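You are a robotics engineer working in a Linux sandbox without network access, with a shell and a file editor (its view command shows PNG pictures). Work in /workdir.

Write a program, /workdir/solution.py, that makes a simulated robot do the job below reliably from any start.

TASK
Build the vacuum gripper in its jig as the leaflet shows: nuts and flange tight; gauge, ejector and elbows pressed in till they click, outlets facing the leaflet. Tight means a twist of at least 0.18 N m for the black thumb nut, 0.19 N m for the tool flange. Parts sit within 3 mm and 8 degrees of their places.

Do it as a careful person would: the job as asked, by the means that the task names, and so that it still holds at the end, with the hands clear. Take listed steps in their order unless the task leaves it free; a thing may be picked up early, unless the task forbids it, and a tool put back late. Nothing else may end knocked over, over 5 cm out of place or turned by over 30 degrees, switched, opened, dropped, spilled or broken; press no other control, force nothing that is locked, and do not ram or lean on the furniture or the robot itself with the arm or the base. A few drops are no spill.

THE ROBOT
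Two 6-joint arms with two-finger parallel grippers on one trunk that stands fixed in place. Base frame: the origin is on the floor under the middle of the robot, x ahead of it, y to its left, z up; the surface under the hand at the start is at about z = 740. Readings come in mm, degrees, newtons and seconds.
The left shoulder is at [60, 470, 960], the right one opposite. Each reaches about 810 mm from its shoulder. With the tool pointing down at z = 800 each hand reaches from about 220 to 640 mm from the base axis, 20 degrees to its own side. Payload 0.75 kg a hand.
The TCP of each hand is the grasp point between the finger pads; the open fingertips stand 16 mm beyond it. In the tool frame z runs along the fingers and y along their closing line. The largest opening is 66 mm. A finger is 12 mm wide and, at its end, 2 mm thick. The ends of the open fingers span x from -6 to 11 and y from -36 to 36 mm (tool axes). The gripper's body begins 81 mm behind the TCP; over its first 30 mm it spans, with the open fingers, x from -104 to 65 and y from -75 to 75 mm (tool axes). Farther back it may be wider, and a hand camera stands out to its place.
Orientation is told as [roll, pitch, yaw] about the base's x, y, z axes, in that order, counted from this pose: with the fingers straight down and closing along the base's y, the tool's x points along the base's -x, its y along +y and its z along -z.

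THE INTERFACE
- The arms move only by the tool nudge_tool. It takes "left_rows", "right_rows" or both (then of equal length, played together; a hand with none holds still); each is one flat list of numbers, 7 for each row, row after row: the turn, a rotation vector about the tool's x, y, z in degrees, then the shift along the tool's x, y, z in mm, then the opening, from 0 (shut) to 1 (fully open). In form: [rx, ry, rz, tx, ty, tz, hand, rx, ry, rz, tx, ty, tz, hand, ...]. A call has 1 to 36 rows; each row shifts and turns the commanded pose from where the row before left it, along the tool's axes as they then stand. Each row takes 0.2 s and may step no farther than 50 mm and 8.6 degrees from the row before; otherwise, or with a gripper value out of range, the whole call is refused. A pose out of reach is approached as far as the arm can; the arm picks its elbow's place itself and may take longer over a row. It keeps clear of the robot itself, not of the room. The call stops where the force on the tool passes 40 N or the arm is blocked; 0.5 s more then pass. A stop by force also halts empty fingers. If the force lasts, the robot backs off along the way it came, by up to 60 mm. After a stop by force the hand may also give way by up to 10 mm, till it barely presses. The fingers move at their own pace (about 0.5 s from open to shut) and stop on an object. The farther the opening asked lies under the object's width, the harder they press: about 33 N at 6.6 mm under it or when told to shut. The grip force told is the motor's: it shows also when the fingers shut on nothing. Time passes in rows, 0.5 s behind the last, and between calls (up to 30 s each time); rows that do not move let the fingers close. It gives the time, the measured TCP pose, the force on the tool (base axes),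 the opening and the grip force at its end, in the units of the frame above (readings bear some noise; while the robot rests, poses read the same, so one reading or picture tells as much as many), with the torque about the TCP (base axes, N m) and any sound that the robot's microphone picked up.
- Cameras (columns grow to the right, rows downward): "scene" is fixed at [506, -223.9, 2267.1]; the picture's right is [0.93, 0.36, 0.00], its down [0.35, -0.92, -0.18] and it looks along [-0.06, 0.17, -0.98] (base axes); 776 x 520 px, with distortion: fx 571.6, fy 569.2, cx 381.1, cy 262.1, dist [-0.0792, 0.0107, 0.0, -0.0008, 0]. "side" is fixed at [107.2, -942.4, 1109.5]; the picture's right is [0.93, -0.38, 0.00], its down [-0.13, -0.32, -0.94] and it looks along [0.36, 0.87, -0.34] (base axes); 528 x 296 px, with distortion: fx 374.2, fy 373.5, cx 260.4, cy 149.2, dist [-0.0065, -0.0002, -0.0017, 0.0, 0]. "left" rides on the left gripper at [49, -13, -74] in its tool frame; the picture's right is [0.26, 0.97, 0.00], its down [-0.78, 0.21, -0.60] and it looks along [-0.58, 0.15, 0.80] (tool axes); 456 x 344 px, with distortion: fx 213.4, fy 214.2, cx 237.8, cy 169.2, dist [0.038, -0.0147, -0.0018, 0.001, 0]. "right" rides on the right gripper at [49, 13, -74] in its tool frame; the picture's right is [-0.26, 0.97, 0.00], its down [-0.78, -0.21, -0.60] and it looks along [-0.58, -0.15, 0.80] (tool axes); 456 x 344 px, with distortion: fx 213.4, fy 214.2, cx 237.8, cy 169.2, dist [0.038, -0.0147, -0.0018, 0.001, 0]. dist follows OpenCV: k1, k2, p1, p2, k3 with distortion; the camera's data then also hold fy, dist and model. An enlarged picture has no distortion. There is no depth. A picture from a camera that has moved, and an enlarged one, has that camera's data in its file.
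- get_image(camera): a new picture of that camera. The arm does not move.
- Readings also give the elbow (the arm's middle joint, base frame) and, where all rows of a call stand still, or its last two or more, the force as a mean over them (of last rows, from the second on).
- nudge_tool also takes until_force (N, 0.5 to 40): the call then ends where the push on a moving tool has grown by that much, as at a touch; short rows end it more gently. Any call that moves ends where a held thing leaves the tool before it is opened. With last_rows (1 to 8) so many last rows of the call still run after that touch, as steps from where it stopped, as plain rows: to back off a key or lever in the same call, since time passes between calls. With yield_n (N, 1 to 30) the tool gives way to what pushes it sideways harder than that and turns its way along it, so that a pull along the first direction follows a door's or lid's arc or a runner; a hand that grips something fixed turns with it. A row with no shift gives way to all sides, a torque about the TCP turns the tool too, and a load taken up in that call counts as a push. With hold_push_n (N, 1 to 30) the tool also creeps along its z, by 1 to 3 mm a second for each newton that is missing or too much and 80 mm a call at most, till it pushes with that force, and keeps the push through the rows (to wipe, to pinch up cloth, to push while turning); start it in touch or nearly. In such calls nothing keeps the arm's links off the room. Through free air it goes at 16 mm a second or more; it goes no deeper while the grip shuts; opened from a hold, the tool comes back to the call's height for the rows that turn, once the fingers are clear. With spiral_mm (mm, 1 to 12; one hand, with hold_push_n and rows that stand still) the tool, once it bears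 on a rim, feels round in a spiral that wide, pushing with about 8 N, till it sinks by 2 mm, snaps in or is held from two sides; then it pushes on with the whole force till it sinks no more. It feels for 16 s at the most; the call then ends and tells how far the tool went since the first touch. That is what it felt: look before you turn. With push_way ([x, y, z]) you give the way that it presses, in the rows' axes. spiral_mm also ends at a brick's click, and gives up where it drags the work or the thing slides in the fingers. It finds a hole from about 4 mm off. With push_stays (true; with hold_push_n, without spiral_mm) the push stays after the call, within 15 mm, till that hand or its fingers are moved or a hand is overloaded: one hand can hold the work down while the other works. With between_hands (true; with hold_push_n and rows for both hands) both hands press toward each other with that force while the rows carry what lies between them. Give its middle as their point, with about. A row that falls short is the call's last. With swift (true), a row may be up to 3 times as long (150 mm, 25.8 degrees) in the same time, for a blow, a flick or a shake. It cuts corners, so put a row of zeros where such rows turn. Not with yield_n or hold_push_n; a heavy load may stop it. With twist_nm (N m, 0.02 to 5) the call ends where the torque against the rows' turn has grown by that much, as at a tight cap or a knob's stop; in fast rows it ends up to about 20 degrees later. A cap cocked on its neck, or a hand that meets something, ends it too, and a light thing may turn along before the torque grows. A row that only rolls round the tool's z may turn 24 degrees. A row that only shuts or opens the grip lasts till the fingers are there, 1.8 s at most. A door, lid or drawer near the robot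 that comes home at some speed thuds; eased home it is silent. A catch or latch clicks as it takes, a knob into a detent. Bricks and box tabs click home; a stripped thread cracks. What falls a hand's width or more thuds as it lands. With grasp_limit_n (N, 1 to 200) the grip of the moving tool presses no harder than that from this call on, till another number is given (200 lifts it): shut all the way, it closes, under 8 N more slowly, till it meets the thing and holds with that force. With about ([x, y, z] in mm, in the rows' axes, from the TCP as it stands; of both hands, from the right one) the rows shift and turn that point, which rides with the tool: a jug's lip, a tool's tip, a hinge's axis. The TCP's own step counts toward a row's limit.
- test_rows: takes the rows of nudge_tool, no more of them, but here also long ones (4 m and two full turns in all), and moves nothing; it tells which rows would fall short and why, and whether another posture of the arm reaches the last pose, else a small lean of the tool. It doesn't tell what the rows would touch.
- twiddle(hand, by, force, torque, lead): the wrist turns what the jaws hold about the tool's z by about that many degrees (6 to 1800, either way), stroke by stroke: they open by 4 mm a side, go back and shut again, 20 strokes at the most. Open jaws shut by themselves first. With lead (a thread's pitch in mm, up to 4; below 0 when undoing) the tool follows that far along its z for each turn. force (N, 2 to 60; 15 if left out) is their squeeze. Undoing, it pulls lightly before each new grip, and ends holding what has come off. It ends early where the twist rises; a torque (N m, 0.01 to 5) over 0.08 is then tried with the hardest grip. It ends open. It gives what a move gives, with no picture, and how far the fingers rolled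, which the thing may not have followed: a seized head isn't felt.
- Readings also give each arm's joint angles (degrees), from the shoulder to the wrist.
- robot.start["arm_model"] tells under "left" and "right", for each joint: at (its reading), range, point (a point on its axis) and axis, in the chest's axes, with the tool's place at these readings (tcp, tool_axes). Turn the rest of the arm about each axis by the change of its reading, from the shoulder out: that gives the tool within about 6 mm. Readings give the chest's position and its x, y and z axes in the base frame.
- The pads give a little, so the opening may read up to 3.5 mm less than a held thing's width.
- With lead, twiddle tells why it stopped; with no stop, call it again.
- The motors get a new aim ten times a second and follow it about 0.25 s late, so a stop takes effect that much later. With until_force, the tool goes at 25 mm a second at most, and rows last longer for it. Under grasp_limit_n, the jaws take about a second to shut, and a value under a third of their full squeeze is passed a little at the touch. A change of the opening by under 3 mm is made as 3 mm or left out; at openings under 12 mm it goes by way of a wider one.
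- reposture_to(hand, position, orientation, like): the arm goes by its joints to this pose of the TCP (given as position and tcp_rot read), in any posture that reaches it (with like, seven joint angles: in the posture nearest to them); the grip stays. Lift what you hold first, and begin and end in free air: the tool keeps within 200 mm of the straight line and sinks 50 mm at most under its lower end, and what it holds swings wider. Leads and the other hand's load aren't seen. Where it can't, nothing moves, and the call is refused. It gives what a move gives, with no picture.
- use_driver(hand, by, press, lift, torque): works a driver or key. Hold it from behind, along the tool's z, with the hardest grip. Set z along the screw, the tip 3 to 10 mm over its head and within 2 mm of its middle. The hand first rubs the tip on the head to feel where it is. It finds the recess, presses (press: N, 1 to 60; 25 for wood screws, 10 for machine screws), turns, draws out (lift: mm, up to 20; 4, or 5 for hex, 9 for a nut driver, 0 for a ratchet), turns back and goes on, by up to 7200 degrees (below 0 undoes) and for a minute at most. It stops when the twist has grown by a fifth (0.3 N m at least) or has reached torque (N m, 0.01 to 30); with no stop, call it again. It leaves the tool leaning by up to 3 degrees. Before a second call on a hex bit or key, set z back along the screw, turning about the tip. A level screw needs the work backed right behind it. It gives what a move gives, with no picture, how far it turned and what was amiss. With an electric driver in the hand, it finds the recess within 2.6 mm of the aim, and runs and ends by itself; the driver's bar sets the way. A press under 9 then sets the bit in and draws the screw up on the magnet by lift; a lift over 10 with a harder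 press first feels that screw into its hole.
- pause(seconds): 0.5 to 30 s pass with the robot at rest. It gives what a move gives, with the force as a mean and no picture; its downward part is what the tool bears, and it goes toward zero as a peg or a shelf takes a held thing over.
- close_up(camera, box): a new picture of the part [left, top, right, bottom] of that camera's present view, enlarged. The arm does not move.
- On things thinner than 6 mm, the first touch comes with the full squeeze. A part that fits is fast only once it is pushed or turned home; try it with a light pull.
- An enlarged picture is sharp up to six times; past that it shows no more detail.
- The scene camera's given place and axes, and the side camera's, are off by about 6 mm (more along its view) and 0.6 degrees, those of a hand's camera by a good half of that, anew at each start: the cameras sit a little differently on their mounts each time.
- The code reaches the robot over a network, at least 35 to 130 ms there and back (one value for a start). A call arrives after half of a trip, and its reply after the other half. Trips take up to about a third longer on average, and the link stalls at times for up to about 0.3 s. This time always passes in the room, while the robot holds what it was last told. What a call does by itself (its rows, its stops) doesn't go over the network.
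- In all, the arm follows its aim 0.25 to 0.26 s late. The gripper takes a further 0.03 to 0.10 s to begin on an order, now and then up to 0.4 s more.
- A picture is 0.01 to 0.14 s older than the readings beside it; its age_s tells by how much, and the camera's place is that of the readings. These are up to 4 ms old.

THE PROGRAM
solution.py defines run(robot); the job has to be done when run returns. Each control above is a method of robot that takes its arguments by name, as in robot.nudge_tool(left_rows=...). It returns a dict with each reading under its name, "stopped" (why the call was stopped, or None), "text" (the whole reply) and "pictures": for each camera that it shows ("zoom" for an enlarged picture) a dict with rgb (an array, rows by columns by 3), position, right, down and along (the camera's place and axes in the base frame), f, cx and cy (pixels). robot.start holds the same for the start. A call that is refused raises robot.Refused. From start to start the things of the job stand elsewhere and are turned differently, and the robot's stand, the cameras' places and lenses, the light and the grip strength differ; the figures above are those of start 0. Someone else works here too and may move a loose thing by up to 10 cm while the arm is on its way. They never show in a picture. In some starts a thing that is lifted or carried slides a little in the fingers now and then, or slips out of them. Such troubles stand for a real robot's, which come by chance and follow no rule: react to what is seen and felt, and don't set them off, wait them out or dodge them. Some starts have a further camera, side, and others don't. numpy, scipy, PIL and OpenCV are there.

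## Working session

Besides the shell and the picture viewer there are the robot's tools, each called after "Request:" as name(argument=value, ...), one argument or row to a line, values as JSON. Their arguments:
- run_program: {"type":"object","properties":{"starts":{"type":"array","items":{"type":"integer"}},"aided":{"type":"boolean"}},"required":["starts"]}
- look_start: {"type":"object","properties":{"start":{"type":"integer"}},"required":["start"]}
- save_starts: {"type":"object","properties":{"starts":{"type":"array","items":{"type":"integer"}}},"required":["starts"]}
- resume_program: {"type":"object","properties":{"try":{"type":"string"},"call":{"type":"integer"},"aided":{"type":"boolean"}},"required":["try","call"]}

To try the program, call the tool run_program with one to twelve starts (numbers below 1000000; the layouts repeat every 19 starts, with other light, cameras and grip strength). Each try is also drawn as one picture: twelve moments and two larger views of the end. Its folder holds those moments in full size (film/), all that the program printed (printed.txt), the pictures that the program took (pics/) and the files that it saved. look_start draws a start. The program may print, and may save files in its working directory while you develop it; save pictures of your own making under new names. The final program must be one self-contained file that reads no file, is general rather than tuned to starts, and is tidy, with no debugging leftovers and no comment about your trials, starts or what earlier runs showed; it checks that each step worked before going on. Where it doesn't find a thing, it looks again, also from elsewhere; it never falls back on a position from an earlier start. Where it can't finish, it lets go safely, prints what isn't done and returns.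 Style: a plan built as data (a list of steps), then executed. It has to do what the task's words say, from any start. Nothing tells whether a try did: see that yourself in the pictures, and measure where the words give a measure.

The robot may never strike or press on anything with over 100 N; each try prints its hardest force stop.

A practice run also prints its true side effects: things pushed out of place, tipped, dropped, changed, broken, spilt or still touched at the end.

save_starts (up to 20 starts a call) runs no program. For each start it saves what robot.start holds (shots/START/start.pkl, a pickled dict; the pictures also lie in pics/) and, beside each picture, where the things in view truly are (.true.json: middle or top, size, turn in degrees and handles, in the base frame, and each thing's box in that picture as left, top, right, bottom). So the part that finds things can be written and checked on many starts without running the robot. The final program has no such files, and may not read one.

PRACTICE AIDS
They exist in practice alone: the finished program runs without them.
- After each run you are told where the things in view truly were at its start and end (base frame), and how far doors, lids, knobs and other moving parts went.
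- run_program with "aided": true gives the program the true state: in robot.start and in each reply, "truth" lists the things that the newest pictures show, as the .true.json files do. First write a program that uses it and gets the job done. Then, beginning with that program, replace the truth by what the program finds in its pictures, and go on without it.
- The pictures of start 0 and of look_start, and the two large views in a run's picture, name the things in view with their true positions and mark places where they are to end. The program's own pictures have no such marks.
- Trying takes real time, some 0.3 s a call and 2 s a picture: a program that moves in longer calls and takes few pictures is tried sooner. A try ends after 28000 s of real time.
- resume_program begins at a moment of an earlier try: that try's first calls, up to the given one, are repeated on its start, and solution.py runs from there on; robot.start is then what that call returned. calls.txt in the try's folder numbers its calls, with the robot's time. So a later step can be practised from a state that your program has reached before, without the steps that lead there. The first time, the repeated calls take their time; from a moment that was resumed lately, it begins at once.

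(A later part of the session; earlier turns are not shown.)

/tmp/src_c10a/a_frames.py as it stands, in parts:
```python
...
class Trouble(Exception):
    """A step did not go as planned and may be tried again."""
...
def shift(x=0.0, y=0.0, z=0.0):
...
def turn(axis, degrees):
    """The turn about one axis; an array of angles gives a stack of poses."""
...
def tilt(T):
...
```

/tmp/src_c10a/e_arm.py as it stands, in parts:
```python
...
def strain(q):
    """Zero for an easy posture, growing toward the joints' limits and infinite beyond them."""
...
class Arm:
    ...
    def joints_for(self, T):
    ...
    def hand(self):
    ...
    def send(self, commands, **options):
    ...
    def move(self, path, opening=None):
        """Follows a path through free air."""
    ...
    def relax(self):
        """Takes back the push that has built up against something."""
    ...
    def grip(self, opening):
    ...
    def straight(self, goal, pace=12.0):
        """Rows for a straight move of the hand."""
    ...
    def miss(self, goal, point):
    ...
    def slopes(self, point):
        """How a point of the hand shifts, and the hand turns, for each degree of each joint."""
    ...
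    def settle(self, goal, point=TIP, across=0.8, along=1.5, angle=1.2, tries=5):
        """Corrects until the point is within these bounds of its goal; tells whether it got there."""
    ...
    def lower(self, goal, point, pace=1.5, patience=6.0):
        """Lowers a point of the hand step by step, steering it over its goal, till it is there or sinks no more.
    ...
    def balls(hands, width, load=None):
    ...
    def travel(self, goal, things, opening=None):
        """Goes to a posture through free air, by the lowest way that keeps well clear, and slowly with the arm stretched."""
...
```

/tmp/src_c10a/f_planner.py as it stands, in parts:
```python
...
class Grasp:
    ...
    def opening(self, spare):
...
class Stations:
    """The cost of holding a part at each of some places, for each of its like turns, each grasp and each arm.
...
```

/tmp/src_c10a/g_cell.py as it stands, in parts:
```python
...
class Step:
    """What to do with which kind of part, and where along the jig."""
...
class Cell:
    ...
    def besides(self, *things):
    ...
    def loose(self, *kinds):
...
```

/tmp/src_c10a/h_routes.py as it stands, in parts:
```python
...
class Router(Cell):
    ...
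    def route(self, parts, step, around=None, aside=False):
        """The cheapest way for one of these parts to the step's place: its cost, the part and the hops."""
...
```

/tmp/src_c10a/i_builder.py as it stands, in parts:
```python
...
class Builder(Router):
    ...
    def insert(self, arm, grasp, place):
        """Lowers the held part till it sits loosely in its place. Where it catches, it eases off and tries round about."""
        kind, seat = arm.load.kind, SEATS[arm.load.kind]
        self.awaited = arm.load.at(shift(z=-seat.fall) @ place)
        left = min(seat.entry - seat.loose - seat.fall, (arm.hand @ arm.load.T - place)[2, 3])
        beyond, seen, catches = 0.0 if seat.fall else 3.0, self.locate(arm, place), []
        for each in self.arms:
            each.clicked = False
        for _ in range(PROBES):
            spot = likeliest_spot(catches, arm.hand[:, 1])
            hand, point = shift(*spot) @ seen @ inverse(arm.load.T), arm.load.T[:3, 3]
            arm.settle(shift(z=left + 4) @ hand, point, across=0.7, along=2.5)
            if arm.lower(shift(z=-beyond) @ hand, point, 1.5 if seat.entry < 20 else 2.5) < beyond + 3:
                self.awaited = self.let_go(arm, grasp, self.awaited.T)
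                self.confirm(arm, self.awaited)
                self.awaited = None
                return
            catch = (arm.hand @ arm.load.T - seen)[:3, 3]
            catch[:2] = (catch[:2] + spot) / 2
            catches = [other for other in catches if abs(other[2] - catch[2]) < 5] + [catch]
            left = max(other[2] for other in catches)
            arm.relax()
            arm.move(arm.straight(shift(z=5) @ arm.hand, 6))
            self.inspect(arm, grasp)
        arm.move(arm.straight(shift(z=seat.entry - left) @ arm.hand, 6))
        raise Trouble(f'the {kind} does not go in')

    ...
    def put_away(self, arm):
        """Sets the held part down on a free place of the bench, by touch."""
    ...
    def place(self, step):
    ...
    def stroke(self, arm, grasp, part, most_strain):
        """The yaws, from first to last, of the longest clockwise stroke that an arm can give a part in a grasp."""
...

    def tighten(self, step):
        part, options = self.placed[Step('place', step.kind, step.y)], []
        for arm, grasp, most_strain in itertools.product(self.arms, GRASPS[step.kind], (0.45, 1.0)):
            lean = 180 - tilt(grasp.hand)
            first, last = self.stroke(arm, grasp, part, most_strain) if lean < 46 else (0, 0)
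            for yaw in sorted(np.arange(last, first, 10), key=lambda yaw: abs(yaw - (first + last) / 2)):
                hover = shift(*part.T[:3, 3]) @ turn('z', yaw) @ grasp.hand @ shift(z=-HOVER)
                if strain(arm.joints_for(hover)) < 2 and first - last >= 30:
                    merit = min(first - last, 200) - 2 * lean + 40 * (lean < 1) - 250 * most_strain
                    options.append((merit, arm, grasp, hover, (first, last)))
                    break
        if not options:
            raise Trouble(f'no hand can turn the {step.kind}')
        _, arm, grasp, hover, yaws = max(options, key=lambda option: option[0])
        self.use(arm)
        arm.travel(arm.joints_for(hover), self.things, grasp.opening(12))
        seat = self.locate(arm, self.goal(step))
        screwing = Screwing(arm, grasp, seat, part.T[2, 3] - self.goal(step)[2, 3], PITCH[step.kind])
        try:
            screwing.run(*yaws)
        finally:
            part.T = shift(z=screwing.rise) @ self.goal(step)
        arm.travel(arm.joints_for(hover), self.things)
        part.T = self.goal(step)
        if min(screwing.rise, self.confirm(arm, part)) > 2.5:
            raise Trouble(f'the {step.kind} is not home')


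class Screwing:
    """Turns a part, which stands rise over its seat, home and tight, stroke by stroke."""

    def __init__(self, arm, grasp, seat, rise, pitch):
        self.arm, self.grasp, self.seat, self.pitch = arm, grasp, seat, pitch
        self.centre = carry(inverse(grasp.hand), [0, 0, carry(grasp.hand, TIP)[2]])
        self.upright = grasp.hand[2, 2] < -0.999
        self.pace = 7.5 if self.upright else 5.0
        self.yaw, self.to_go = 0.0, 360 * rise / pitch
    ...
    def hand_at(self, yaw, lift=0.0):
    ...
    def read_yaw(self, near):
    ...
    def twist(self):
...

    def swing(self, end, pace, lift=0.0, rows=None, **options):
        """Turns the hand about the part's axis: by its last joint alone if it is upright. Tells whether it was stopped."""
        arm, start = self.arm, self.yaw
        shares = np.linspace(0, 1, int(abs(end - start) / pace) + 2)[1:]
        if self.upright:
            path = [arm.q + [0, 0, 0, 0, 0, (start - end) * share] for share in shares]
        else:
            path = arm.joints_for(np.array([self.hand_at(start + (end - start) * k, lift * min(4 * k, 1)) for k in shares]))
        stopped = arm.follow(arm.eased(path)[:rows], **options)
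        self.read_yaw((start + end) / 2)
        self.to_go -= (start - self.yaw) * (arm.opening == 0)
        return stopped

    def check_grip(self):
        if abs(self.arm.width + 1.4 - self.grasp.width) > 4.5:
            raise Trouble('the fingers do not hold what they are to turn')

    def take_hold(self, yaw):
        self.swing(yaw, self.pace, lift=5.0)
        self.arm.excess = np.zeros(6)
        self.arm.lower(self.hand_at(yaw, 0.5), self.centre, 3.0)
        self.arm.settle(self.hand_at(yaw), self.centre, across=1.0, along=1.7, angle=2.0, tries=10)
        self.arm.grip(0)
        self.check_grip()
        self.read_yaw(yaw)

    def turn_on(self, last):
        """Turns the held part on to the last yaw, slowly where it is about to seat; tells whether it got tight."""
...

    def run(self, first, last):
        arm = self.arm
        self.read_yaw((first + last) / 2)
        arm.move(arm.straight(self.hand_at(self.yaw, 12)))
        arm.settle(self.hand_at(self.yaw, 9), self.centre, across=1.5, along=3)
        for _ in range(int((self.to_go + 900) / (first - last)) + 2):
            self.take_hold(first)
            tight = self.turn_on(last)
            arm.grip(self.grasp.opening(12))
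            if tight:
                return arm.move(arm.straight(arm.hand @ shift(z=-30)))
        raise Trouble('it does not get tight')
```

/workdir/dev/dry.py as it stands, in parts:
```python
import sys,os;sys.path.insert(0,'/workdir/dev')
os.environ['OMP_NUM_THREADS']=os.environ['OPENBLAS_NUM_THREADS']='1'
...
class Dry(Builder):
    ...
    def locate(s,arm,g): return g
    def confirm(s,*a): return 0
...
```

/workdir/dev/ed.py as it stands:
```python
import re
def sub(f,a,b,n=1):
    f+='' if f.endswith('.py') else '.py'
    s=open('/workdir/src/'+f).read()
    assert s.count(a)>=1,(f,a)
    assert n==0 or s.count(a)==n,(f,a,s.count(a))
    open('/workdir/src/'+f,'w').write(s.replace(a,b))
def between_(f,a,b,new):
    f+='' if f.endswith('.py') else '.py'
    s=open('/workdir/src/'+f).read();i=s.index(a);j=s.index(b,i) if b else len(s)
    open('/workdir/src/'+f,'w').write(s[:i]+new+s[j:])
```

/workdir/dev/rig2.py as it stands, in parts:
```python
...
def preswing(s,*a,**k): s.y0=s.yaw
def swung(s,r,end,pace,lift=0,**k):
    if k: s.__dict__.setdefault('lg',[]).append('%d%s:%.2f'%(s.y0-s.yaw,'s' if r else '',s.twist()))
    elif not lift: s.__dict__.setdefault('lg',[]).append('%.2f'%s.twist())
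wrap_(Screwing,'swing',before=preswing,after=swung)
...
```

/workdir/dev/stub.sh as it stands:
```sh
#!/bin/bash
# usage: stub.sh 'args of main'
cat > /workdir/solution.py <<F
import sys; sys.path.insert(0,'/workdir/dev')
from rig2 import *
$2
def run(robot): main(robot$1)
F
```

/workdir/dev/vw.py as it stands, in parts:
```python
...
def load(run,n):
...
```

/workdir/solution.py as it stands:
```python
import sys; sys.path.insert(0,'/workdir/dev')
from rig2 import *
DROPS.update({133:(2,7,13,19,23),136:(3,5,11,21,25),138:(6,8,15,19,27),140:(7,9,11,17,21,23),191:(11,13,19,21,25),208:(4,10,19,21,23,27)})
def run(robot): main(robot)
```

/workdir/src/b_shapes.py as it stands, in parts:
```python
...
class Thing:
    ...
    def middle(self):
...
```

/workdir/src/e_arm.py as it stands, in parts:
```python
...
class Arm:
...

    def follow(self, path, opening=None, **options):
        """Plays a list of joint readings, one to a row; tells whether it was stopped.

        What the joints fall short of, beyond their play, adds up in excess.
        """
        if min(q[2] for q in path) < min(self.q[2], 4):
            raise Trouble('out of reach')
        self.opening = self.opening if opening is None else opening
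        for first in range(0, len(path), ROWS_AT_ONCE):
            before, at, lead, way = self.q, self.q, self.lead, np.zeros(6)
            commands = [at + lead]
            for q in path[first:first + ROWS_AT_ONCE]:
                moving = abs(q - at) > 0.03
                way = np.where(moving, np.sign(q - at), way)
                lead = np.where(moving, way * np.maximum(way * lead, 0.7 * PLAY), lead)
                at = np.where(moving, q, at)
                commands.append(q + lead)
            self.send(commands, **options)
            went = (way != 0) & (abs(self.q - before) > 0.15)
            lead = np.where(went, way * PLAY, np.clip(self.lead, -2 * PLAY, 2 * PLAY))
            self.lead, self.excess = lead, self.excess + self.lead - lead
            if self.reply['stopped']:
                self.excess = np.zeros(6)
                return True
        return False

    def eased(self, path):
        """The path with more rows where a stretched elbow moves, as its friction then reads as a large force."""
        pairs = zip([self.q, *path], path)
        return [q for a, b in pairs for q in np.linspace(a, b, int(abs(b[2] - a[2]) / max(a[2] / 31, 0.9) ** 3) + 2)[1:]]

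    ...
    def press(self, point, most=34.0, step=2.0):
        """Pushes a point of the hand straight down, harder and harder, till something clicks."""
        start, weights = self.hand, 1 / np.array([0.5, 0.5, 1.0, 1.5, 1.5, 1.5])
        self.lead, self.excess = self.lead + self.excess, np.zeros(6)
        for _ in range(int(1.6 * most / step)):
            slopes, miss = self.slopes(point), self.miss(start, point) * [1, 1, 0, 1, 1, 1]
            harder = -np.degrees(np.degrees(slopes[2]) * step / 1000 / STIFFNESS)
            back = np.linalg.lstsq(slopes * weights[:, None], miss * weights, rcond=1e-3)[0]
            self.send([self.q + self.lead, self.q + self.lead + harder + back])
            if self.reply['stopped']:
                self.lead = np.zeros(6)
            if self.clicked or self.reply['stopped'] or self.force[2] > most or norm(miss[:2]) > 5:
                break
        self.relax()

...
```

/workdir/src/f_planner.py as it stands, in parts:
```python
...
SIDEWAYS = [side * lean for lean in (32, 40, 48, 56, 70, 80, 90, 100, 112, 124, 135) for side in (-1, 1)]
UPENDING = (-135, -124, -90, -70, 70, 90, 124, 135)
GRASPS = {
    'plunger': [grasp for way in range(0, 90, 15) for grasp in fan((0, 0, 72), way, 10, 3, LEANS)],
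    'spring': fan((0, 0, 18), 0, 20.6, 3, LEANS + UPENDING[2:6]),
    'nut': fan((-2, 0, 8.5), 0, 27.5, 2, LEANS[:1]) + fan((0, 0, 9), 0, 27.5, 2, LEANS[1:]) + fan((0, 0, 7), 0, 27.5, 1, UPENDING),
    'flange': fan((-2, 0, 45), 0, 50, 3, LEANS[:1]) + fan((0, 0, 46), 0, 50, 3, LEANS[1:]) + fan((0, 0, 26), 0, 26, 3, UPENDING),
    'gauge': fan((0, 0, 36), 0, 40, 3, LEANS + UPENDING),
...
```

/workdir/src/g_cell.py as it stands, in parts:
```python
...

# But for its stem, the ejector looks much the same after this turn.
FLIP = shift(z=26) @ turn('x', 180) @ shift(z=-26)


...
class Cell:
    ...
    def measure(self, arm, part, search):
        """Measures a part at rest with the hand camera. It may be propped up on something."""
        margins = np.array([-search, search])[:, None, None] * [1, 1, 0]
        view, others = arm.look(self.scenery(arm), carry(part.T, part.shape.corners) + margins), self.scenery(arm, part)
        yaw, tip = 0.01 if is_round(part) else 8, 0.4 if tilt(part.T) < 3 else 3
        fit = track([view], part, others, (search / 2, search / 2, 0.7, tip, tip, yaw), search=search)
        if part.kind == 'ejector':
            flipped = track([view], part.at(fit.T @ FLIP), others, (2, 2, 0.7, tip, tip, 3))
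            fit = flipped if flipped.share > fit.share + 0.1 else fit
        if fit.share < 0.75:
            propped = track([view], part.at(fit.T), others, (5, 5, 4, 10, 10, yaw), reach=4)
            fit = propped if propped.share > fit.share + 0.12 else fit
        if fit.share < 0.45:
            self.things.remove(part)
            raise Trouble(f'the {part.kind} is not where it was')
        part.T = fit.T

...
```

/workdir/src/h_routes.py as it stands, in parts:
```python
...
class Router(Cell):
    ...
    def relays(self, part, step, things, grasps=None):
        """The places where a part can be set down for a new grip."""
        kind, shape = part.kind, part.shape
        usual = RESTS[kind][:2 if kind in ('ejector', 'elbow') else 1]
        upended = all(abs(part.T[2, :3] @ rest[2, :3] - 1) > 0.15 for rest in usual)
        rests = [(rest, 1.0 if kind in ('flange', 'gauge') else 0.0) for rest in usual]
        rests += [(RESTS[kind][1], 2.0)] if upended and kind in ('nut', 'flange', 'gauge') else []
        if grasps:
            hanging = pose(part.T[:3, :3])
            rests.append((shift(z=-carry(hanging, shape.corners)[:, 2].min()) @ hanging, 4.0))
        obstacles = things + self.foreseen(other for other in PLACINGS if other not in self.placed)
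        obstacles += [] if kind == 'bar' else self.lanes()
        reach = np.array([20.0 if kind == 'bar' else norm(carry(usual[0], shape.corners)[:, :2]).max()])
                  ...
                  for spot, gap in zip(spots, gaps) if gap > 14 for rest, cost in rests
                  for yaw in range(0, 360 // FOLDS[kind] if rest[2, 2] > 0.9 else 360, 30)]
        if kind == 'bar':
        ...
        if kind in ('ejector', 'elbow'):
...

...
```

```bash
cd /workdir; python3 - <<'EOF'
import sys;sys.path.insert(0,'/workdir/dev')
from ed import *
# --- arm
sub('e_arm','''    def follow(self, path, opening=None, **options):
        """Plays a list of joint readings, one to a row; tells whether it was stopped.

        What the joints fall short of, beyond their play, adds up in excess.
        """
        if min(q[2] for q in path) < min(self.q[2], 4):
            raise Trouble('out of reach')
''','''    def check_reach(self, path):
        if min(q[2] for q in path) < min(self.q[2], 4):
            raise Trouble('out of reach')

    def follow(self, path, opening=None, **options):
        """Plays a list of joint readings, one to a row; tells whether it was stopped.

        What the joints fall short of, beyond their play, adds up in excess.
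        """
        self.check_reach(path)
''')
sub('e_arm','''    def eased(self, path):''','''    def bearing(self, point, push):
        """By how much the command has to lead for a point of the hand to push down with that force."""
        return -np.degrees(np.degrees(self.slopes(point)[2]) * push / 1000 / STIFFNESS)

    def bear_along(self, path, push, **options):
        """Follows a short path, pushing down on what is held; nothing adds up. Tells whether it was stopped."""
        self.check_reach(path)
        leads = PLAY * np.tanh(np.diff([self.q, *path], axis=0) / 0.05) + self.bearing(TIP, push)
        self.send([self.q + self.lead + self.excess, *(path + leads)], **options)
        self.lead, self.excess = SAG if self.reply['stopped'] else self.lead, np.zeros(6)
        return bool(self.reply['stopped'])

    def eased(self, path):''')
sub('e_arm','''            harder = -np.degrees(np.degrees(slopes[2]) * step / 1000 / STIFFNESS)
''','')
sub('e_arm','self.q + self.lead + harder + back])','self.q + self.lead + self.bearing(point, step) + back])')
# --- flipped nut
sub('g_cell','''# But for its stem, the ejector looks much the same after this turn.
FLIP = shift(z=26) @ turn('x', 180) @ shift(z=-26)
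''','''# But for a stem or a collar, these parts look the same upside down.
FLIPS = {kind: shift(z=z) @ turn('x', 180) @ shift(z=-z) for kind, z in (('ejector', 26), ('nut', 8))}
''')
sub('g_cell',"fit.T @ FLIP)","fit.T @ FLIPS['ejector'])")
sub('i_builder','''        """Lowers the held part till it sits loosely in its place. Where it catches, it eases off and tries round about."""
''','''        """Lowers the held part till it sits loosely in its place. Where it catches, it eases off and tries round about.

        A nut that slides past the start of its thread is upside down and goes back to the bench.
        """
''')
sub('i_builder',"0.0 if seat.fall else 3.0, self","0.0 if seat.fall else 5.0, self")
sub('i_builder','''            if arm.lower(shift(z=-beyond) @ hand, point, 1.5 if seat.entry < 20 else 2.5) < beyond + 3:
''','''            height = arm.lower(shift(z=-beyond) @ hand, point, 1.5 if seat.entry < 20 else 2.5) - beyond
            if kind == 'nut' and height < -3.5:
                self.awaited, arm.load.T = None, arm.load.T @ FLIPS[kind]
                return self.put_away(arm)
            if height < 3:
''')
# --- screwing
between_('i_builder','    def tighten(self, step):','class Screwing:','''    def way_to_turn(self, part):
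        """The best arm and grasp for turning a part, a posture to look at it from and the yaws of the stroke."""
        options = []
        for arm, grasp, most_strain in itertools.product(self.arms, GRASPS[part.kind], (0.45, 1.0)):
            lean = 180 - tilt(grasp.hand)
            first, last = self.stroke(arm, grasp, part, most_strain) if lean < 46 else (0, 0)
            for yaw in sorted(np.arange(last, first, 10), key=lambda yaw: abs(yaw - (first + last) / 2)):
                hover = arm.joints_for(shift(*part.T[:3, 3]) @ turn('z', yaw) @ grasp.hand @ shift(z=-HOVER))
                if strain(hover) < 2 and first - last >= 30:
                    merit = min(first - last, 200) - 2 * lean + 40 * (lean < 1) - 250 * most_strain
                    options.append((merit, arm, grasp, hover, (first, last)))
                    break
        if not options:
            raise Trouble(f'no hand can turn the {part.kind}')
        return max(options, key=lambda option: option[0])[1:]

    def tighten(self, step):
        """Screws a part tight. Where its plunger has climbed the walls of the nest meanwhile, that is turned back in."""
        part, goal = self.placed[Step('place', step.kind, step.y)], self.goal(step)
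        arm, grasp, hover, yaws = self.way_to_turn(part)
        self.use(arm)
        arm.travel(hover, self.things, grasp.opening(12))
        first = seat = self.locate(arm, goal)
        for _ in range(5):
            screwing = Screwing(arm, grasp, seat, part.T[2, 3] - goal[2, 3], PITCH[step.kind])
            climbed = seat[2, 3] > first[2, 3] + 3
            try:
                (screwing.turn_back if climbed else screwing.run)(*yaws)
            finally:
                part.T = shift(z=screwing.rise) @ goal
            arm.travel(hover, self.things)
            seat = self.locate(arm, goal)
            if not climbed and seat[2, 3] <= first[2, 3] + 3:
                part.T = goal
                if min(screwing.rise, self.confirm(arm, part)) > 2.5:
                    raise Trouble(f'the {step.kind} is not home')
                return
        raise Trouble('the work has risen out of the jig')


''')
between_('i_builder','    def swing(self, end','    def check_grip','''    def swing(self, end, pace, rows=None, push=None, **options):
        """Turns the hand about the part's axis; tells whether it was stopped.

        An upright hand turns by its last joint alone. A leaning one bears down on the part, so as not to lift it.
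        """
        arm, start, holding = self.arm, self.yaw, self.arm.opening == 0
        shares = np.linspace(0, 1, int(abs(end - start) / pace) + 2)[1:]
        if self.upright and push is None:
            stopped = arm.follow([arm.q + [0, 0, 0, 0, 0, (start - end) * share] for share in shares][:rows], **options)
        else:
            lifts = 0 * shares - arm.miss(self.hand_at(start), self.centre)[2] if holding else 5 * np.minimum(4 * shares, 1)
            hands = [self.hand_at(start + (end - start) * share, lift) for share, lift in zip(shares, lifts)]
            path = arm.eased(arm.joints_for(np.array(hands)))[:rows]
            stopped = arm.bear_along(path, push or 4.0, **options) if holding else arm.follow(path)
        self.read_yaw((start + end) / 2)
        self.to_go -= (start - self.yaw) * holding
        return stopped

''')
sub('i_builder','self.swing(yaw, self.pace, lift=5.0)','self.swing(yaw, self.pace)')
between_('i_builder','    def run(self, first, last):',None,'''    def come_near(self, yaw):
        self.read_yaw(yaw)
        self.arm.move(self.arm.straight(self.hand_at(self.yaw, 12)))
        self.arm.settle(self.hand_at(self.yaw, 9), self.centre, across=1.5, along=3)

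    def release(self, rise=0.0):
        if not self.upright or rise:
            self.arm.relax()
        self.arm.grip(self.grasp.opening(12))
        if rise:
            self.arm.move(self.arm.straight(self.arm.hand @ shift(z=-rise)))

    def run(self, first, last):
        self.come_near((first + last) / 2)
        for _ in range(int((self.to_go + 900) / (first - last)) + 2):
            self.take_hold(first)
            if self.turn_on(last):
                return self.release(30)
            self.release()
        raise Trouble('it does not get tight')

    def turn_back(self, first, last):
        """Turns the part back a little under a firm push."""
        self.come_near((first + last) / 2)
        self.take_hold((first + last) / 2 - 15)
        self.swing(self.yaw + 30, 2.5, ROWS_AT_ONCE, push=12.0)
        self.release(30)
''')
sub('../dev/rig2.py',"def swung(s,r,end,pace,lift=0,**k):","def swung(s,r,end,pace,*a,**k):")
sub('../dev/rig2.py',"    elif not lift: s.__dict__.setdefault('lg',[]).append('%.2f'%s.twist())","    elif s.arm.opening==0: s.__dict__.setdefault('lg',[]).append('%.2f'%s.twist())")
EOF
sed -n '/^class Screwing/,$p' src/i_builder.py; grep -n "Screwing\|tighten" dev/dry.py
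```

```text
class Screwing:
    """Turns a part, which stands rise over its seat, home and tight, stroke by stroke."""

    def __init__(self, arm, grasp, seat, rise, pitch):
        self.arm, self.grasp, self.seat, self.pitch = arm, grasp, seat, pitch
        self.centre = carry(inverse(grasp.hand), [0, 0, carry(grasp.hand, TIP)[2]])
        self.upright = grasp.hand[2, 2] < -0.999
        self.pace = 7.5 if self.upright else 5.0
        self.yaw, self.to_go = 0.0, 360 * rise / pitch
        self.free_twists, self.firm_steps = [0.12], 0

    @property
    def rise(self):
        return max(self.to_go, 0) * self.pitch / 360

    def hand_at(self, yaw, lift=0.0):
        return shift(*self.seat[:3, 3] + (self.rise + lift) * UP) @ turn('z', yaw) @ self.grasp.hand

    def read_yaw(self, near):
        self.yaw = near + wrap(heading((self.arm.hand @ inverse(self.grasp.hand))[:, 0]) - near)

    def twist(self):
        axis = self.arm.hand[:3, 2]
        return axis @ self.arm.moment / axis[2]

    def gain(self):
        """How far the twist is over that of free running, which is mostly the wrist's own friction."""
        return self.twist() - max(np.median(self.free_twists), 0.11)

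    def swing(self, end, pace, rows=None, push=None, **options):
        """Turns the hand about the part's axis; tells whether it was stopped.

        An upright hand turns by its last joint alone. A leaning one bears down on the part, so as not to lift it.
        """
        arm, start, holding = self.arm, self.yaw, self.arm.opening == 0
        shares = np.linspace(0, 1, int(abs(end - start) / pace) + 2)[1:]
        if self.upright and push is None:
            stopped = arm.follow([arm.q + [0, 0, 0, 0, 0, (start - end) * share] for share in shares][:rows], **options)
        else:
            lifts = 0 * shares - arm.miss(self.hand_at(start), self.centre)[2] if holding else 5 * np.minimum(4 * shares, 1)
            hands = [self.hand_at(start + (end - start) * share, lift) for share, lift in zip(shares, lifts)]
            path = arm.eased(arm.joints_for(np.array(hands)))[:rows]
            stopped = arm.bear_along(path, push or 4.0, **options) if holding else arm.follow(path)
        self.read_yaw((start + end) / 2)
        self.to_go -= (start - self.yaw) * holding
        return stopped

    def check_grip(self):
        if abs(self.arm.width + 1.4 - self.grasp.width) > 4.5:
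            raise Trouble('the fingers do not hold what they are to turn')

    def take_hold(self, yaw):
        self.swing(yaw, self.pace)
        self.arm.excess = np.zeros(6)
        self.arm.lower(self.hand_at(yaw, 0.5), self.centre, 3.0)
        self.arm.settle(self.hand_at(yaw), self.centre, across=1.0, along=1.7, angle=2.0, tries=10)
        self.arm.grip(0)
        self.check_grip()
        self.read_yaw(yaw)

    def turn_on(self, last):
        """Turns the held part on to the last yaw, slowly where it is about to seat; tells whether it got tight."""
        for _ in range(10):
            if self.yaw < last + 6:
                break
            pace = self.pace if self.to_go > 80 else 2.5
            angle = min(self.yaw - last, self.to_go - 60 if self.to_go > 80 else np.inf)
            stopped = self.swing(self.yaw - angle, pace, rows=ROWS_AT_ONCE, twist_nm=0.12)
            self.check_grip()
            if not stopped and self.gain() < 0.1:
                self.free_twists.append(self.twist())
            elif self.draw_tight(last - 24 * self.upright):
                return True
        return False

    def draw_tight(self, last):
        """Turns on by small steps; tells whether the twist got well over what is asked, or kept somewhat over it."""
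        for _ in range(min(int((self.yaw - last) / 3), 8)):
            self.swing(self.yaw - 3, self.pace)
            self.firm_steps += self.gain() > 0.22
            if self.gain() > 0.29 or self.firm_steps > 12:
                return True
        return False

    def come_near(self, yaw):
        self.read_yaw(yaw)
        self.arm.move(self.arm.straight(self.hand_at(self.yaw, 12)))
        self.arm.settle(self.hand_at(self.yaw, 9), self.centre, across=1.5, along=3)

    def release(self, rise=0.0):
        if not self.upright or rise:
            self.arm.relax()
        self.arm.grip(self.grasp.opening(12))
        if rise:
            self.arm.move(self.arm.straight(self.arm.hand @ shift(z=-rise)))

    def run(self, first, last):
        self.come_near((first + last) / 2)
        for _ in range(int((self.to_go + 900) / (first - last)) + 2):
            self.take_hold(first)
            if self.turn_on(last):
                return self.release(30)
            self.release()
        raise Trouble('it does not get tight')

    def turn_back(self, first, last):
        """Turns the part back a little under a firm push."""
        self.come_near((first + last) / 2)
        self.take_hold((first + last) / 2 - 15)
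        self.swing(self.yaw + 30, 2.5, ROWS_AT_ONCE, push=12.0)
        self.release(30)
37:dv.Screwing.run=srun
```

```bash
cd /workdir; python3 - <<'EOF'
import sys;sys.path.insert(0,'/workdir/dev')
from ed import *
between_('i_builder','''        shares = np.linspace(0, 1, int(abs(end - start) / pace) + 2)[1:]''','''        self.read_yaw((start + end) / 2)
        self.to_go''','''        yaws = np.linspace(start, end, int(abs(end - start) / pace) + 2)[1:]
        if self.upright and push is None:
            stopped = arm.follow([arm.q + [0, 0, 0, 0, 0, start - yaw] for yaw in yaws][:rows], **options)
        else:
            lift = -arm.miss(self.hand_at(start), self.centre)[2] if holding else 5.0
            path = arm.eased(arm.joints_for(np.array([self.hand_at(yaw, lift) for yaw in yaws])))[:rows]
            stopped = arm.bear_along(path, push or 4.0, **options) if holding else arm.follow(path)
''')
EOF
sed -n 1,70p dev/dry.py; timeout 500 python3 dev/dry.py 11 2>&1 | tail -5
dev/stub.sh ',**(dict(resume=("040_start140",13),stop=19,fix=fix) if robot.start["t"]>1 else {})' '
DROPS.update({133:(13,15),138:(11,15,17),191:(11,13,17),136:(11,13,15,17)})
def fix(b):
    step=PLAN[12];part=b.placed[PLAN[11]];goal=b.goal(step)
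    arm,grasp,hover,yaws=b.way_to_turn(part);b.use(arm);arm.travel(hover,b.things,grasp.opening(12))
    seat=b.locate(arm,goal);Screwing(arm,grasp,seat,0,1.5).turn_back(*yaws);arm.travel(hover,b.things);b.locate(arm,goal);b.tighten(step)
'; cat solution.py
```

```text
import sys,os;sys.path.insert(0,'/workdir/dev')
os.environ['OMP_NUM_THREADS']=os.environ['OPENBLAS_NUM_THREADS']='1'
import dv,traceback
from off import *
W=pickle.load(open('/workdir/dev/worlds3.pkl','rb'))
SEED=int(os.environ.get('SEED',0))
class Fake:
    def __init__(s):
        s.start=pickle.load(open('/workdir/shots/0/start.pkl','rb'));s.calls=0;s.rows=0
        s.arms={k:Arm(s,k) for k in('left','right')};s.q={k:a.q for k,a in s.arms.items()};s.cmd={k:forward(a.q-SAG) for k,a in s.arms.items()};s.w={'left':66,'right':66};s.hold=0
    def nudge_tool(s,**k):
        s.calls+=1;r=dict(s.start);r['stopped']=None;r['text']='heard: snap'
        for side,a in s.arms.items():
            rows=np.reshape(k.get(side+'_rows',[]),(-1,7));s.rows+=len(rows)
            assert len(rows)<=36,len(rows)
            for row in rows:
                s.cmd[side]=s.cmd[side]@from_twist(np.r_[row[3:6],row[:3]]);c=backward(s.cmd[side])+SAG
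                if c[2]<0: print('   !! OUT OF REACH');continue
                s.q[side]=np.clip(s.q[side],c-PLAY,c+PLAY);s.w[side]=row[6]*66 or s.hold
            T=forward(s.q[side])@inverse(DOWN);r[side+'_position']=T[:3,3]+BENCH+a.shoulder;r[side+'_tcp_rot']=Rotation.from_matrix(T[:3,:3]).as_euler('xyz',degrees=True);r[side+'_width']=s.w[side]
        return r
def lean(h): return round(180-tilt(h))
class Dry(Builder):
    def measure(s,*a): pass
    def inspect(s,*a): pass
    def locate(s,arm,g): return g
    def confirm(s,*a): return 0
    def reach_for(s,part,hop,search):
        s.robot.hold=hop.grasp.width-1.4;s.note.append('%s%d%s'%(hop.arm.side[0].upper(),lean(hop.start@hop.grasp.hand),'t' if part.kind=='bar' and hop.grasp.width>41 else ''));super().reach_for(part,hop,search)
    def route(s,*a,**k):
        r=super().route(*a,**k);s.cost=r[0];return r
    def transfer(s,part,hop):
        s.note.append('[%s %.1f'%(part.kind[:2] if s.step.action=='make_room' or part.kind!=s.step.kind else '',s.cost));s.hops+=1;r=super().transfer(part,hop)
        s.note.append(('' if hop.last else '>%d,%d%s'%(*hop.end[:2,3],'P' if hop.end[2,3]>60 else ''))+']');return r
    def pull(s,bar,hop): s.note.append(' pull%d'%(hop.end-hop.start)[1,3]);super().pull(bar,hop)
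def srun(s,first,last): B.note.append('%s%d/%d'%(s.arm.side[0].upper(),lean(s.grasp.hand),first-last))
dv.Screwing.run=srun
for L in [int(a) for a in sys.argv[1:]]:
    t0=time.time();rb=Fake();B=Dry(rb);B.things=[Thing(k,SHAPES[k],T) for k,T in W[L][0]];B.jig=B.things[0];B.near_edge=W[L][1];B.hops=0;out=[]
    rnd=np.random.default_rng(SEED*100+L)
    if SEED:
        for a in B.arms: a.errors[:9]=rnd.normal(0,[.9,.5,.5,2.8,2.3,2.6,2,2,2])
        for t in B.things[3:]: t.T=shift(*rnd.normal(0,1,2))@t.T
    B.use(None)
    for step in PLAN[1:]:
        B.note=[];B.step=step;t1=time.time()
        try: getattr(B,step.action)(step)
        except Trouble as e:
            print(L,'TROUBLE',step,e,''.join(B.note),traceback.extract_tb(e.__traceback__)[-2].name);
            r_=B.robot;B.robot=None;B.__class__=Builder
            for a in B.arms: a.robot=None
            pickle.dump((B,step),open('/tmp/tr_%d_%d_%d.pkl'%(SEED,L,PLAN.index(step)),'wb'));B.robot=r_;B.__class__=Dry
            for a in B.arms: a.robot=r_
            for a in B.arms:
                if a.load: B.things.append(a.load);a.load=None
            if step.action=='place':
                p=B.loose(step.kind)[0];p.T=B.goal(step);B.placed[step]=p
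        out.append((step.kind[:2] if step.action=='place' else step.action[0]+':')+''.join(B.note).replace('[ ','[')+('(%ds)'%(time.time()-t1) if time.time()-t1>15 else ''))
    if os.environ.get('SHORT'): out=[o for o in out if o[:2] not in('pl','sp','nu','t:','p:')]
    print(L,'hops',B.hops,'calls',rb.calls,'cpu %.0f'%(time.time()-t0),' '.join(out),flush=True)
11 TROUBLE place the nut at -45 mm no hand can take the nut to its place [ 0.1R12][ 0.1R12][ 0.1R12][ 0.1R12][el 10.1R0>630,-417] <module>
11 TROUBLE place the nut at +45 mm no hand can take the nut to its place  <module>
11 TROUBLE place the nut at -135 mm no hand can take the nut to its place  <module>
11 TROUBLE place the nut at +135 mm no hand can take the nut to its place  <module>
11 hops 23 calls 956 cpu 202 m:[el 12.5R7>598,-417][el 11.5R25>378,-92] pl[0.6L33] pl[0.1L12] pl[1.9L45] pl[0.7L33] sp[0.8R12] sp[0.8L12] sp[3.4L45] sp[1.2L22] ba pull-299R12t[3.4R35t](24s) nu[0.1R12][0.1R12][0.1R12][0.1R12][el 10.1R0>630,-417](85s) t:R12/150 nu(36s) t:L12/150 nu(19s) t:R0/305 nu(15s) t:L0/305 fl[1.1R22] t:L22/100 ga[4.6R34] p:L12 ej[7.2R34>469,-176P][0.2R0] p:R12 el[1.8L34] p:L12 el[6.5R34>469,-176P][0.2R0] p:R12 s:
import sys; sys.path.insert(0,'/workdir/dev')
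from rig2 import *

DROPS.update({133:(13,15),138:(11,15,17),191:(11,13,17),136:(11,13,15,17)})
def fix(b):
    step=PLAN[12];part=b.placed[PLAN[11]];goal=b.goal(step)
    arm,grasp,hover,yaws=b.way_to_turn(part);b.use(arm);arm.travel(hover,b.things,grasp.opening(12))
    seat=b.locate(arm,goal);Screwing(arm,grasp,seat,0,1.5).turn_back(*yaws);arm.travel(hover,b.things);b.locate(arm,goal);b.tighten(step)

def run(robot): main(robot,**(dict(resume=("040_start140",13),stop=19,fix=fix) if robot.start["t"]>1 else {}))
```

```bash
cd /workdir; cat > /tmp/t1.py <<'EOF'
import sys;sys.path.insert(0,'/workdir/dev')
import dv
from dv import *
b,step=pickle.load(open('/tmp/tr_0_11_11.pkl','rb'))
for p in b.loose('nut'): print(p.T[:3,3],tilt(p.T))
p=b.loose('nut')[0]
for i,g in enumerate(GRASPS['nut']): print(i,round(180-tilt(g.hand)),g.hand[:3,2].round(2))
for name,T in (('flip',p.T),('side',shift(*p.T[:2,3])@RESTS['nut'][1])):
    st=Stations('nut',[T],b.arms,b.besides(p))
    print(name,st.least[0].T)
    for g in range(len(st.grasps)):
        for s in (0,1):
            if st.least[0,g,s]<np.inf:
                while st.least[0,g,s]<np.inf and not st.confirm(0,g,s)[0]: pass
    print(st.least[0].T)
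for g in GRASPS['nut'][-8:]:
    c,r=Arm.balls([RESTS['nut'][2]@g.hand],g.opening(7));print((c[:,2]-r).min())
EOF
python3 /tmp/t1.py
```

```text
[ 614.   -225.     14.13] 179.66386754517143
[326.    45.    14.13] 179.66393882546788
[ 582.   -315.     14.13] 179.66345445398133
[ 326.   -180.     14.13] 179.66922845222572
0 0 [ 0.  0. -1.]
1 12 [ 0.21  0.   -0.98]
2 12 [-0.21  0.   -0.98]
3 22 [ 0.37  0.   -0.93]
4 22 [-0.37  0.   -0.93]
5 33 [ 0.54  0.   -0.84]
6 33 [-0.54  0.   -0.84]
7 45 [ 0.71  0.   -0.71]
8 45 [-0.71  0.   -0.71]
9 56 [ 0.83  0.   -0.56]
10 56 [-0.83  0.   -0.56]
11 135 [0.71 0.   0.71]
12 124 [0.83 0.   0.56]
13 90 [1. 0. 0.]
14 70 [ 0.94  0.   -0.34]
15 70 [-0.94  0.   -0.34]
16 90 [-1.  0. -0.]
17 124 [-0.83  0.    0.56]
18 135 [-0.71  0.    0.71]
flip [[ inf  inf  inf  inf  inf  inf  inf  inf  inf  inf  inf  inf  inf  inf  inf  inf  inf  inf  inf]
 [ inf  inf  inf  inf  inf  inf  inf  inf  inf  inf  inf 0.5  0.78  inf  inf  inf  inf 2.35 1.17]]
[[ inf  inf  inf  inf  inf  inf  inf  inf  inf  inf  inf  inf  inf  inf  inf  inf  inf  inf  inf]
 [ inf  inf  inf  inf  inf  inf  inf  inf  inf  inf  inf  inf  inf  inf  inf  inf  inf  inf 2.34]]
side [[ inf  inf  inf  inf  inf  inf  inf  inf  inf  inf  inf  inf  inf  inf  inf  inf  inf  inf  inf]
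 [ inf  inf  inf  inf  inf 1.29 2.8  0.51 1.16 0.31 0.45  inf  inf 0.46 0.28 0.31 0.46  inf  inf]]
[[ inf  inf  inf  inf  inf  inf  inf  inf  inf  inf  inf  inf  inf  inf  inf  inf  inf  inf  inf]
 [ inf  inf  inf  inf  inf  inf  inf  inf 1.24 1.3  0.45  inf  inf 0.46 0.28 0.31 0.46  inf  inf]]
-9.32354980121827
-39.363838897058585
-123.7
-158.6634333742998
-106.99575122715936
-60.100000000000016
-1.1440192087600387
2.958106393260088
```

```bash
cd /workdir; python3 - <<'EOF'
import sys;sys.path.insert(0,'/workdir/dev')
from ed import *
sub('f_planner',"""    'nut': fan((-2, 0, 8.5), 0, 27.5, 2, LEANS[:1]) + fan((0, 0, 9), 0, 27.5, 2, LEANS[1:]) + fan((0, 0, 7), 0, 27.5, 1, UPENDING),
""","""    'nut': (fan((-2, 0, 8.5), 0, 27.5, 2, LEANS[:1]) + fan((0, 0, 9), 0, 27.5, 2, LEANS[1:])
            + fan((0, 0, 8), 0, 27.5, 1, UPENDING[2:6]) + fan((0, 0, 6), 0, 27.5, 1, (-129, 129))),
""")
EOF
cat > dev/rests.py <<'EOF'
import sys,os;sys.path.insert(0,'/workdir/dev')
os.environ['OMP_NUM_THREADS']=os.environ['OPENBLAS_NUM_THREADS']='1'
import dv
from dv import *
run=sys.argv[1]
for kind,idx in (('nut',17),('flange',19),('gauge',21),('ejector',23),('spring',9),('plunger',5)):
    b,_=pickle.load(open('/workdir/runs/%s/ck%d.pkl'%(run,idx),'rb'));step=PLAN[idx]
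    p=b.loose(kind)[0];p.shape=SHAPES[kind];xy=p.middle[:2].copy()
    for k,rest in enumerate(RESTS[kind]):
        if k==0 or (kind=='ejector' and k==1): continue
        out=[]
        for yaw in (0,70,160,250):
            p.T=shift(*xy)@turn('z',yaw)@rest;cost,_,hops=b.route([p],step)
            out.append('%.1f/%d'%(cost,len(hops)))
        print(run,kind,round(tilt(rest)),xy.round(),out,flush=True)
EOF
(python3 dev/rests.py 040_start196 > /tmp/r1 2>&1 & python3 dev/rests.py 040_start220 > /tmp/r2 2>&1; wait); cat /tmp/r1 /tmp/r2
```

```text
040_start196 nut 90 [ 688. -383.] ['5.3/1', '9.6/2', '8.9/2', '1.3/1']
040_start196 nut 180 [ 688. -383.] ['10.4/2', '10.8/2', '10.8/2', '10.8/2']
040_start196 flange 62 [ 477. -505.] ['0.5/1', '0.6/1', '0.5/1', '0.8/1']
040_start196 flange 180 [ 477. -505.] ['inf/0', 'inf/0', 'inf/0', 'inf/0']
040_start196 gauge 90 [ 714. -461.] ['inf/0', '8.8/2', '9.5/2', '1.7/1']
040_start196 gauge 60 [ 714. -461.] ['2.6/1', '8.3/2', '3.0/1', '1.2/1']
040_start196 gauge 180 [ 714. -461.] ['10.5/2', '10.5/2', '10.5/2', '10.5/2']
040_start196 ejector 180 [ 335. -218.] ['inf/0', 'inf/0', 'inf/0', 'inf/0']
040_start196 ejector 90 [ 335. -218.] ['5.9/2', '7.0/2', '11.5/2', '6.8/2']
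040_start196 spring 90 [699. 407.] ['inf/0', 'inf/0', 'inf/0', '2.2/1']
040_start196 plunger 90 [517. 252.] ['1.7/1', 'inf/0', '1.2/1', '2.4/1']
040_start196 plunger 105 [517. 252.] ['inf/0', 'inf/0', 'inf/0', 'inf/0']
040_start220 nut 90 [ 385. -216.] ['1.4/1', '8.2/2', '8.4/2', '1.4/1']
040_start220 nut 180 [ 385. -216.] ['10.3/2', '10.3/2', '10.3/2', '10.3/2']
040_start220 flange 62 [ 567. -104.] ['1.1/1', '4.3/1', 'inf/0', '10.8/2']
040_start220 flange 180 [ 567. -104.] ['inf/0', 'inf/0', 'inf/0', 'inf/0']
040_start220 gauge 90 [ 337. -294.] ['2.0/1', '2.6/1', '3.6/1', '2.7/1']
040_start220 gauge 60 [ 337. -294.] ['1.4/1', '1.3/1', '1.5/1', '1.3/1']
040_start220 gauge 180 [ 337. -294.] ['10.8/2', '10.9/2', '10.9/2', '10.9/2']
040_start220 ejector 180 [ 584. -526.] ['8.6/2', 'inf/0', '8.6/2', 'inf/0']
040_start220 ejector 90 [ 584. -526.] ['8.5/2', '5.8/2', '9.2/2', '5.8/2']
040_start220 spring 90 [613.  96.] ['inf/0', 'inf/0', 'inf/0', 'inf/0']
040_start220 plunger 90 [682. 160.] ['inf/0', 'inf/0', 'inf/0', '1.2/1']
040_start220 plunger 105 [682. 160.] ['inf/0', 'inf/0', 'inf/0', '3.5/1']
```

```bash
cd /workdir; python3 - <<'EOF'
import sys;sys.path.insert(0,'/workdir/dev')
from ed import *
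sub('h_routes',"""        rests += [(RESTS[kind][1], 2.0)] if upended and kind in ('nut', 'flange', 'gauge') else []
""","""        if upended and kind != 'bar':
            present = np.argmax([part.T[2, :3] @ rest[2, :3] for rest in RESTS[kind]])
            rests += [(RESTS[kind][k], 2.0) for k in {1, present} if k >= len(usual)]
""")
sub('h_routes',"if rest[2, 2] > 0.9 else 360","if abs(rest[2, 2]) > 0.9 else 360")
sub('f_planner',"UPENDING = (-135, -124, -90, -70, 70, 90, 124, 135)","LYING = (-90, -70, 70, 90)\nUPENDING = LYING + (-135, -124, 124, 135, -160, 160, 180)")
sub('f_planner',"for grasp in fan((0, 0, 72), way, 10, 3, LEANS)],","for grasp in fan((0, 0, 72), way, 10, 3, LEANS)]\n               + fan((0, 0, 50), 0, 10, 3, LYING + (-105, 105)),")
sub('f_planner',"LEANS + UPENDING[2:6])","LEANS + LYING)")
sub('f_planner',"27.5, 1, UPENDING[2:6])","27.5, 1, LYING)")
sub('f_planner',"27.5, 1, (-129, 129))","27.5, 1, (-129, 129, 180))")
EOF
(python3 dev/rests.py 040_start196 > /tmp/r1 2>&1 & python3 dev/rests.py 040_start220 > /tmp/r2 2>&1; wait); cat /tmp/r1 /tmp/r2
```

```text
040_start196 nut 90 [ 688. -383.] ['5.3/1', '9.6/2', '8.9/2', '1.3/1']
040_start196 nut 180 [ 688. -383.] ['10.4/2', '10.8/2', '10.8/2', '10.8/2']
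040_start196 flange 62 [ 477. -505.] ['0.5/1', '0.6/1', '0.5/1', '0.8/1']
040_start196 flange 180 [ 477. -505.] ['inf/0', 'inf/0', 'inf/0', 'inf/0']
040_start196 gauge 90 [ 714. -461.] ['inf/0', '8.8/2', '9.5/2', '1.7/1']
040_start196 gauge 60 [ 714. -461.] ['2.6/1', '7.7/2', '3.0/1', '1.2/1']
040_start196 gauge 180 [ 714. -461.] ['10.5/2', '10.5/2', '10.5/2', '10.5/2']
040_start196 ejector 180 [ 335. -218.] ['16.1/3', '16.1/3', '16.1/3', '16.4/3']
040_start196 ejector 90 [ 335. -218.] ['5.9/2', '7.0/2', '11.5/2', '6.8/2']
040_start196 spring 90 [699. 407.] ['9.1/2', 'inf/0', '9.1/2', '2.2/1']
040_start196 plunger 90 [517. 252.] ['1.7/1', '7.9/2', '1.2/1', '2.4/1']
040_start196 plunger 105 [517. 252.] ['7.9/2', '7.9/2', '7.9/2', '8.0/2']
040_start220 nut 90 [ 385. -216.] ['1.4/1', '8.2/2', '8.4/2', '1.4/1']
040_start220 nut 180 [ 385. -216.] ['10.3/2', '10.3/2', '10.3/2', '10.3/2']
040_start220 flange 62 [ 567. -104.] ['1.1/1', '4.3/1', 'inf/0', '10.8/2']
040_start220 flange 180 [ 567. -104.] ['inf/0', 'inf/0', 'inf/0', 'inf/0']
040_start220 gauge 90 [ 337. -294.] ['2.0/1', '2.6/1', '3.6/1', '2.7/1']
040_start220 gauge 60 [ 337. -294.] ['1.4/1', '1.3/1', '1.5/1', '1.3/1']
040_start220 gauge 180 [ 337. -294.] ['10.8/2', '10.9/2', '10.9/2', '10.9/2']
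040_start220 ejector 180 [ 584. -526.] ['8.6/2', '15.8/3', '8.6/2', '15.8/3']
040_start220 ejector 90 [ 584. -526.] ['8.6/2', '5.8/2', '9.3/2', '5.8/2']
040_start220 spring 90 [613.  96.] ['inf/0', 'inf/0', '10.4/2', '9.2/2']
040_start220 plunger 90 [682. 160.] ['inf/0', 'inf/0', 'inf/0', '1.2/1']
040_start220 plunger 105 [682. 160.] ['inf/0', 'inf/0', 'inf/0', '3.5/1']
```

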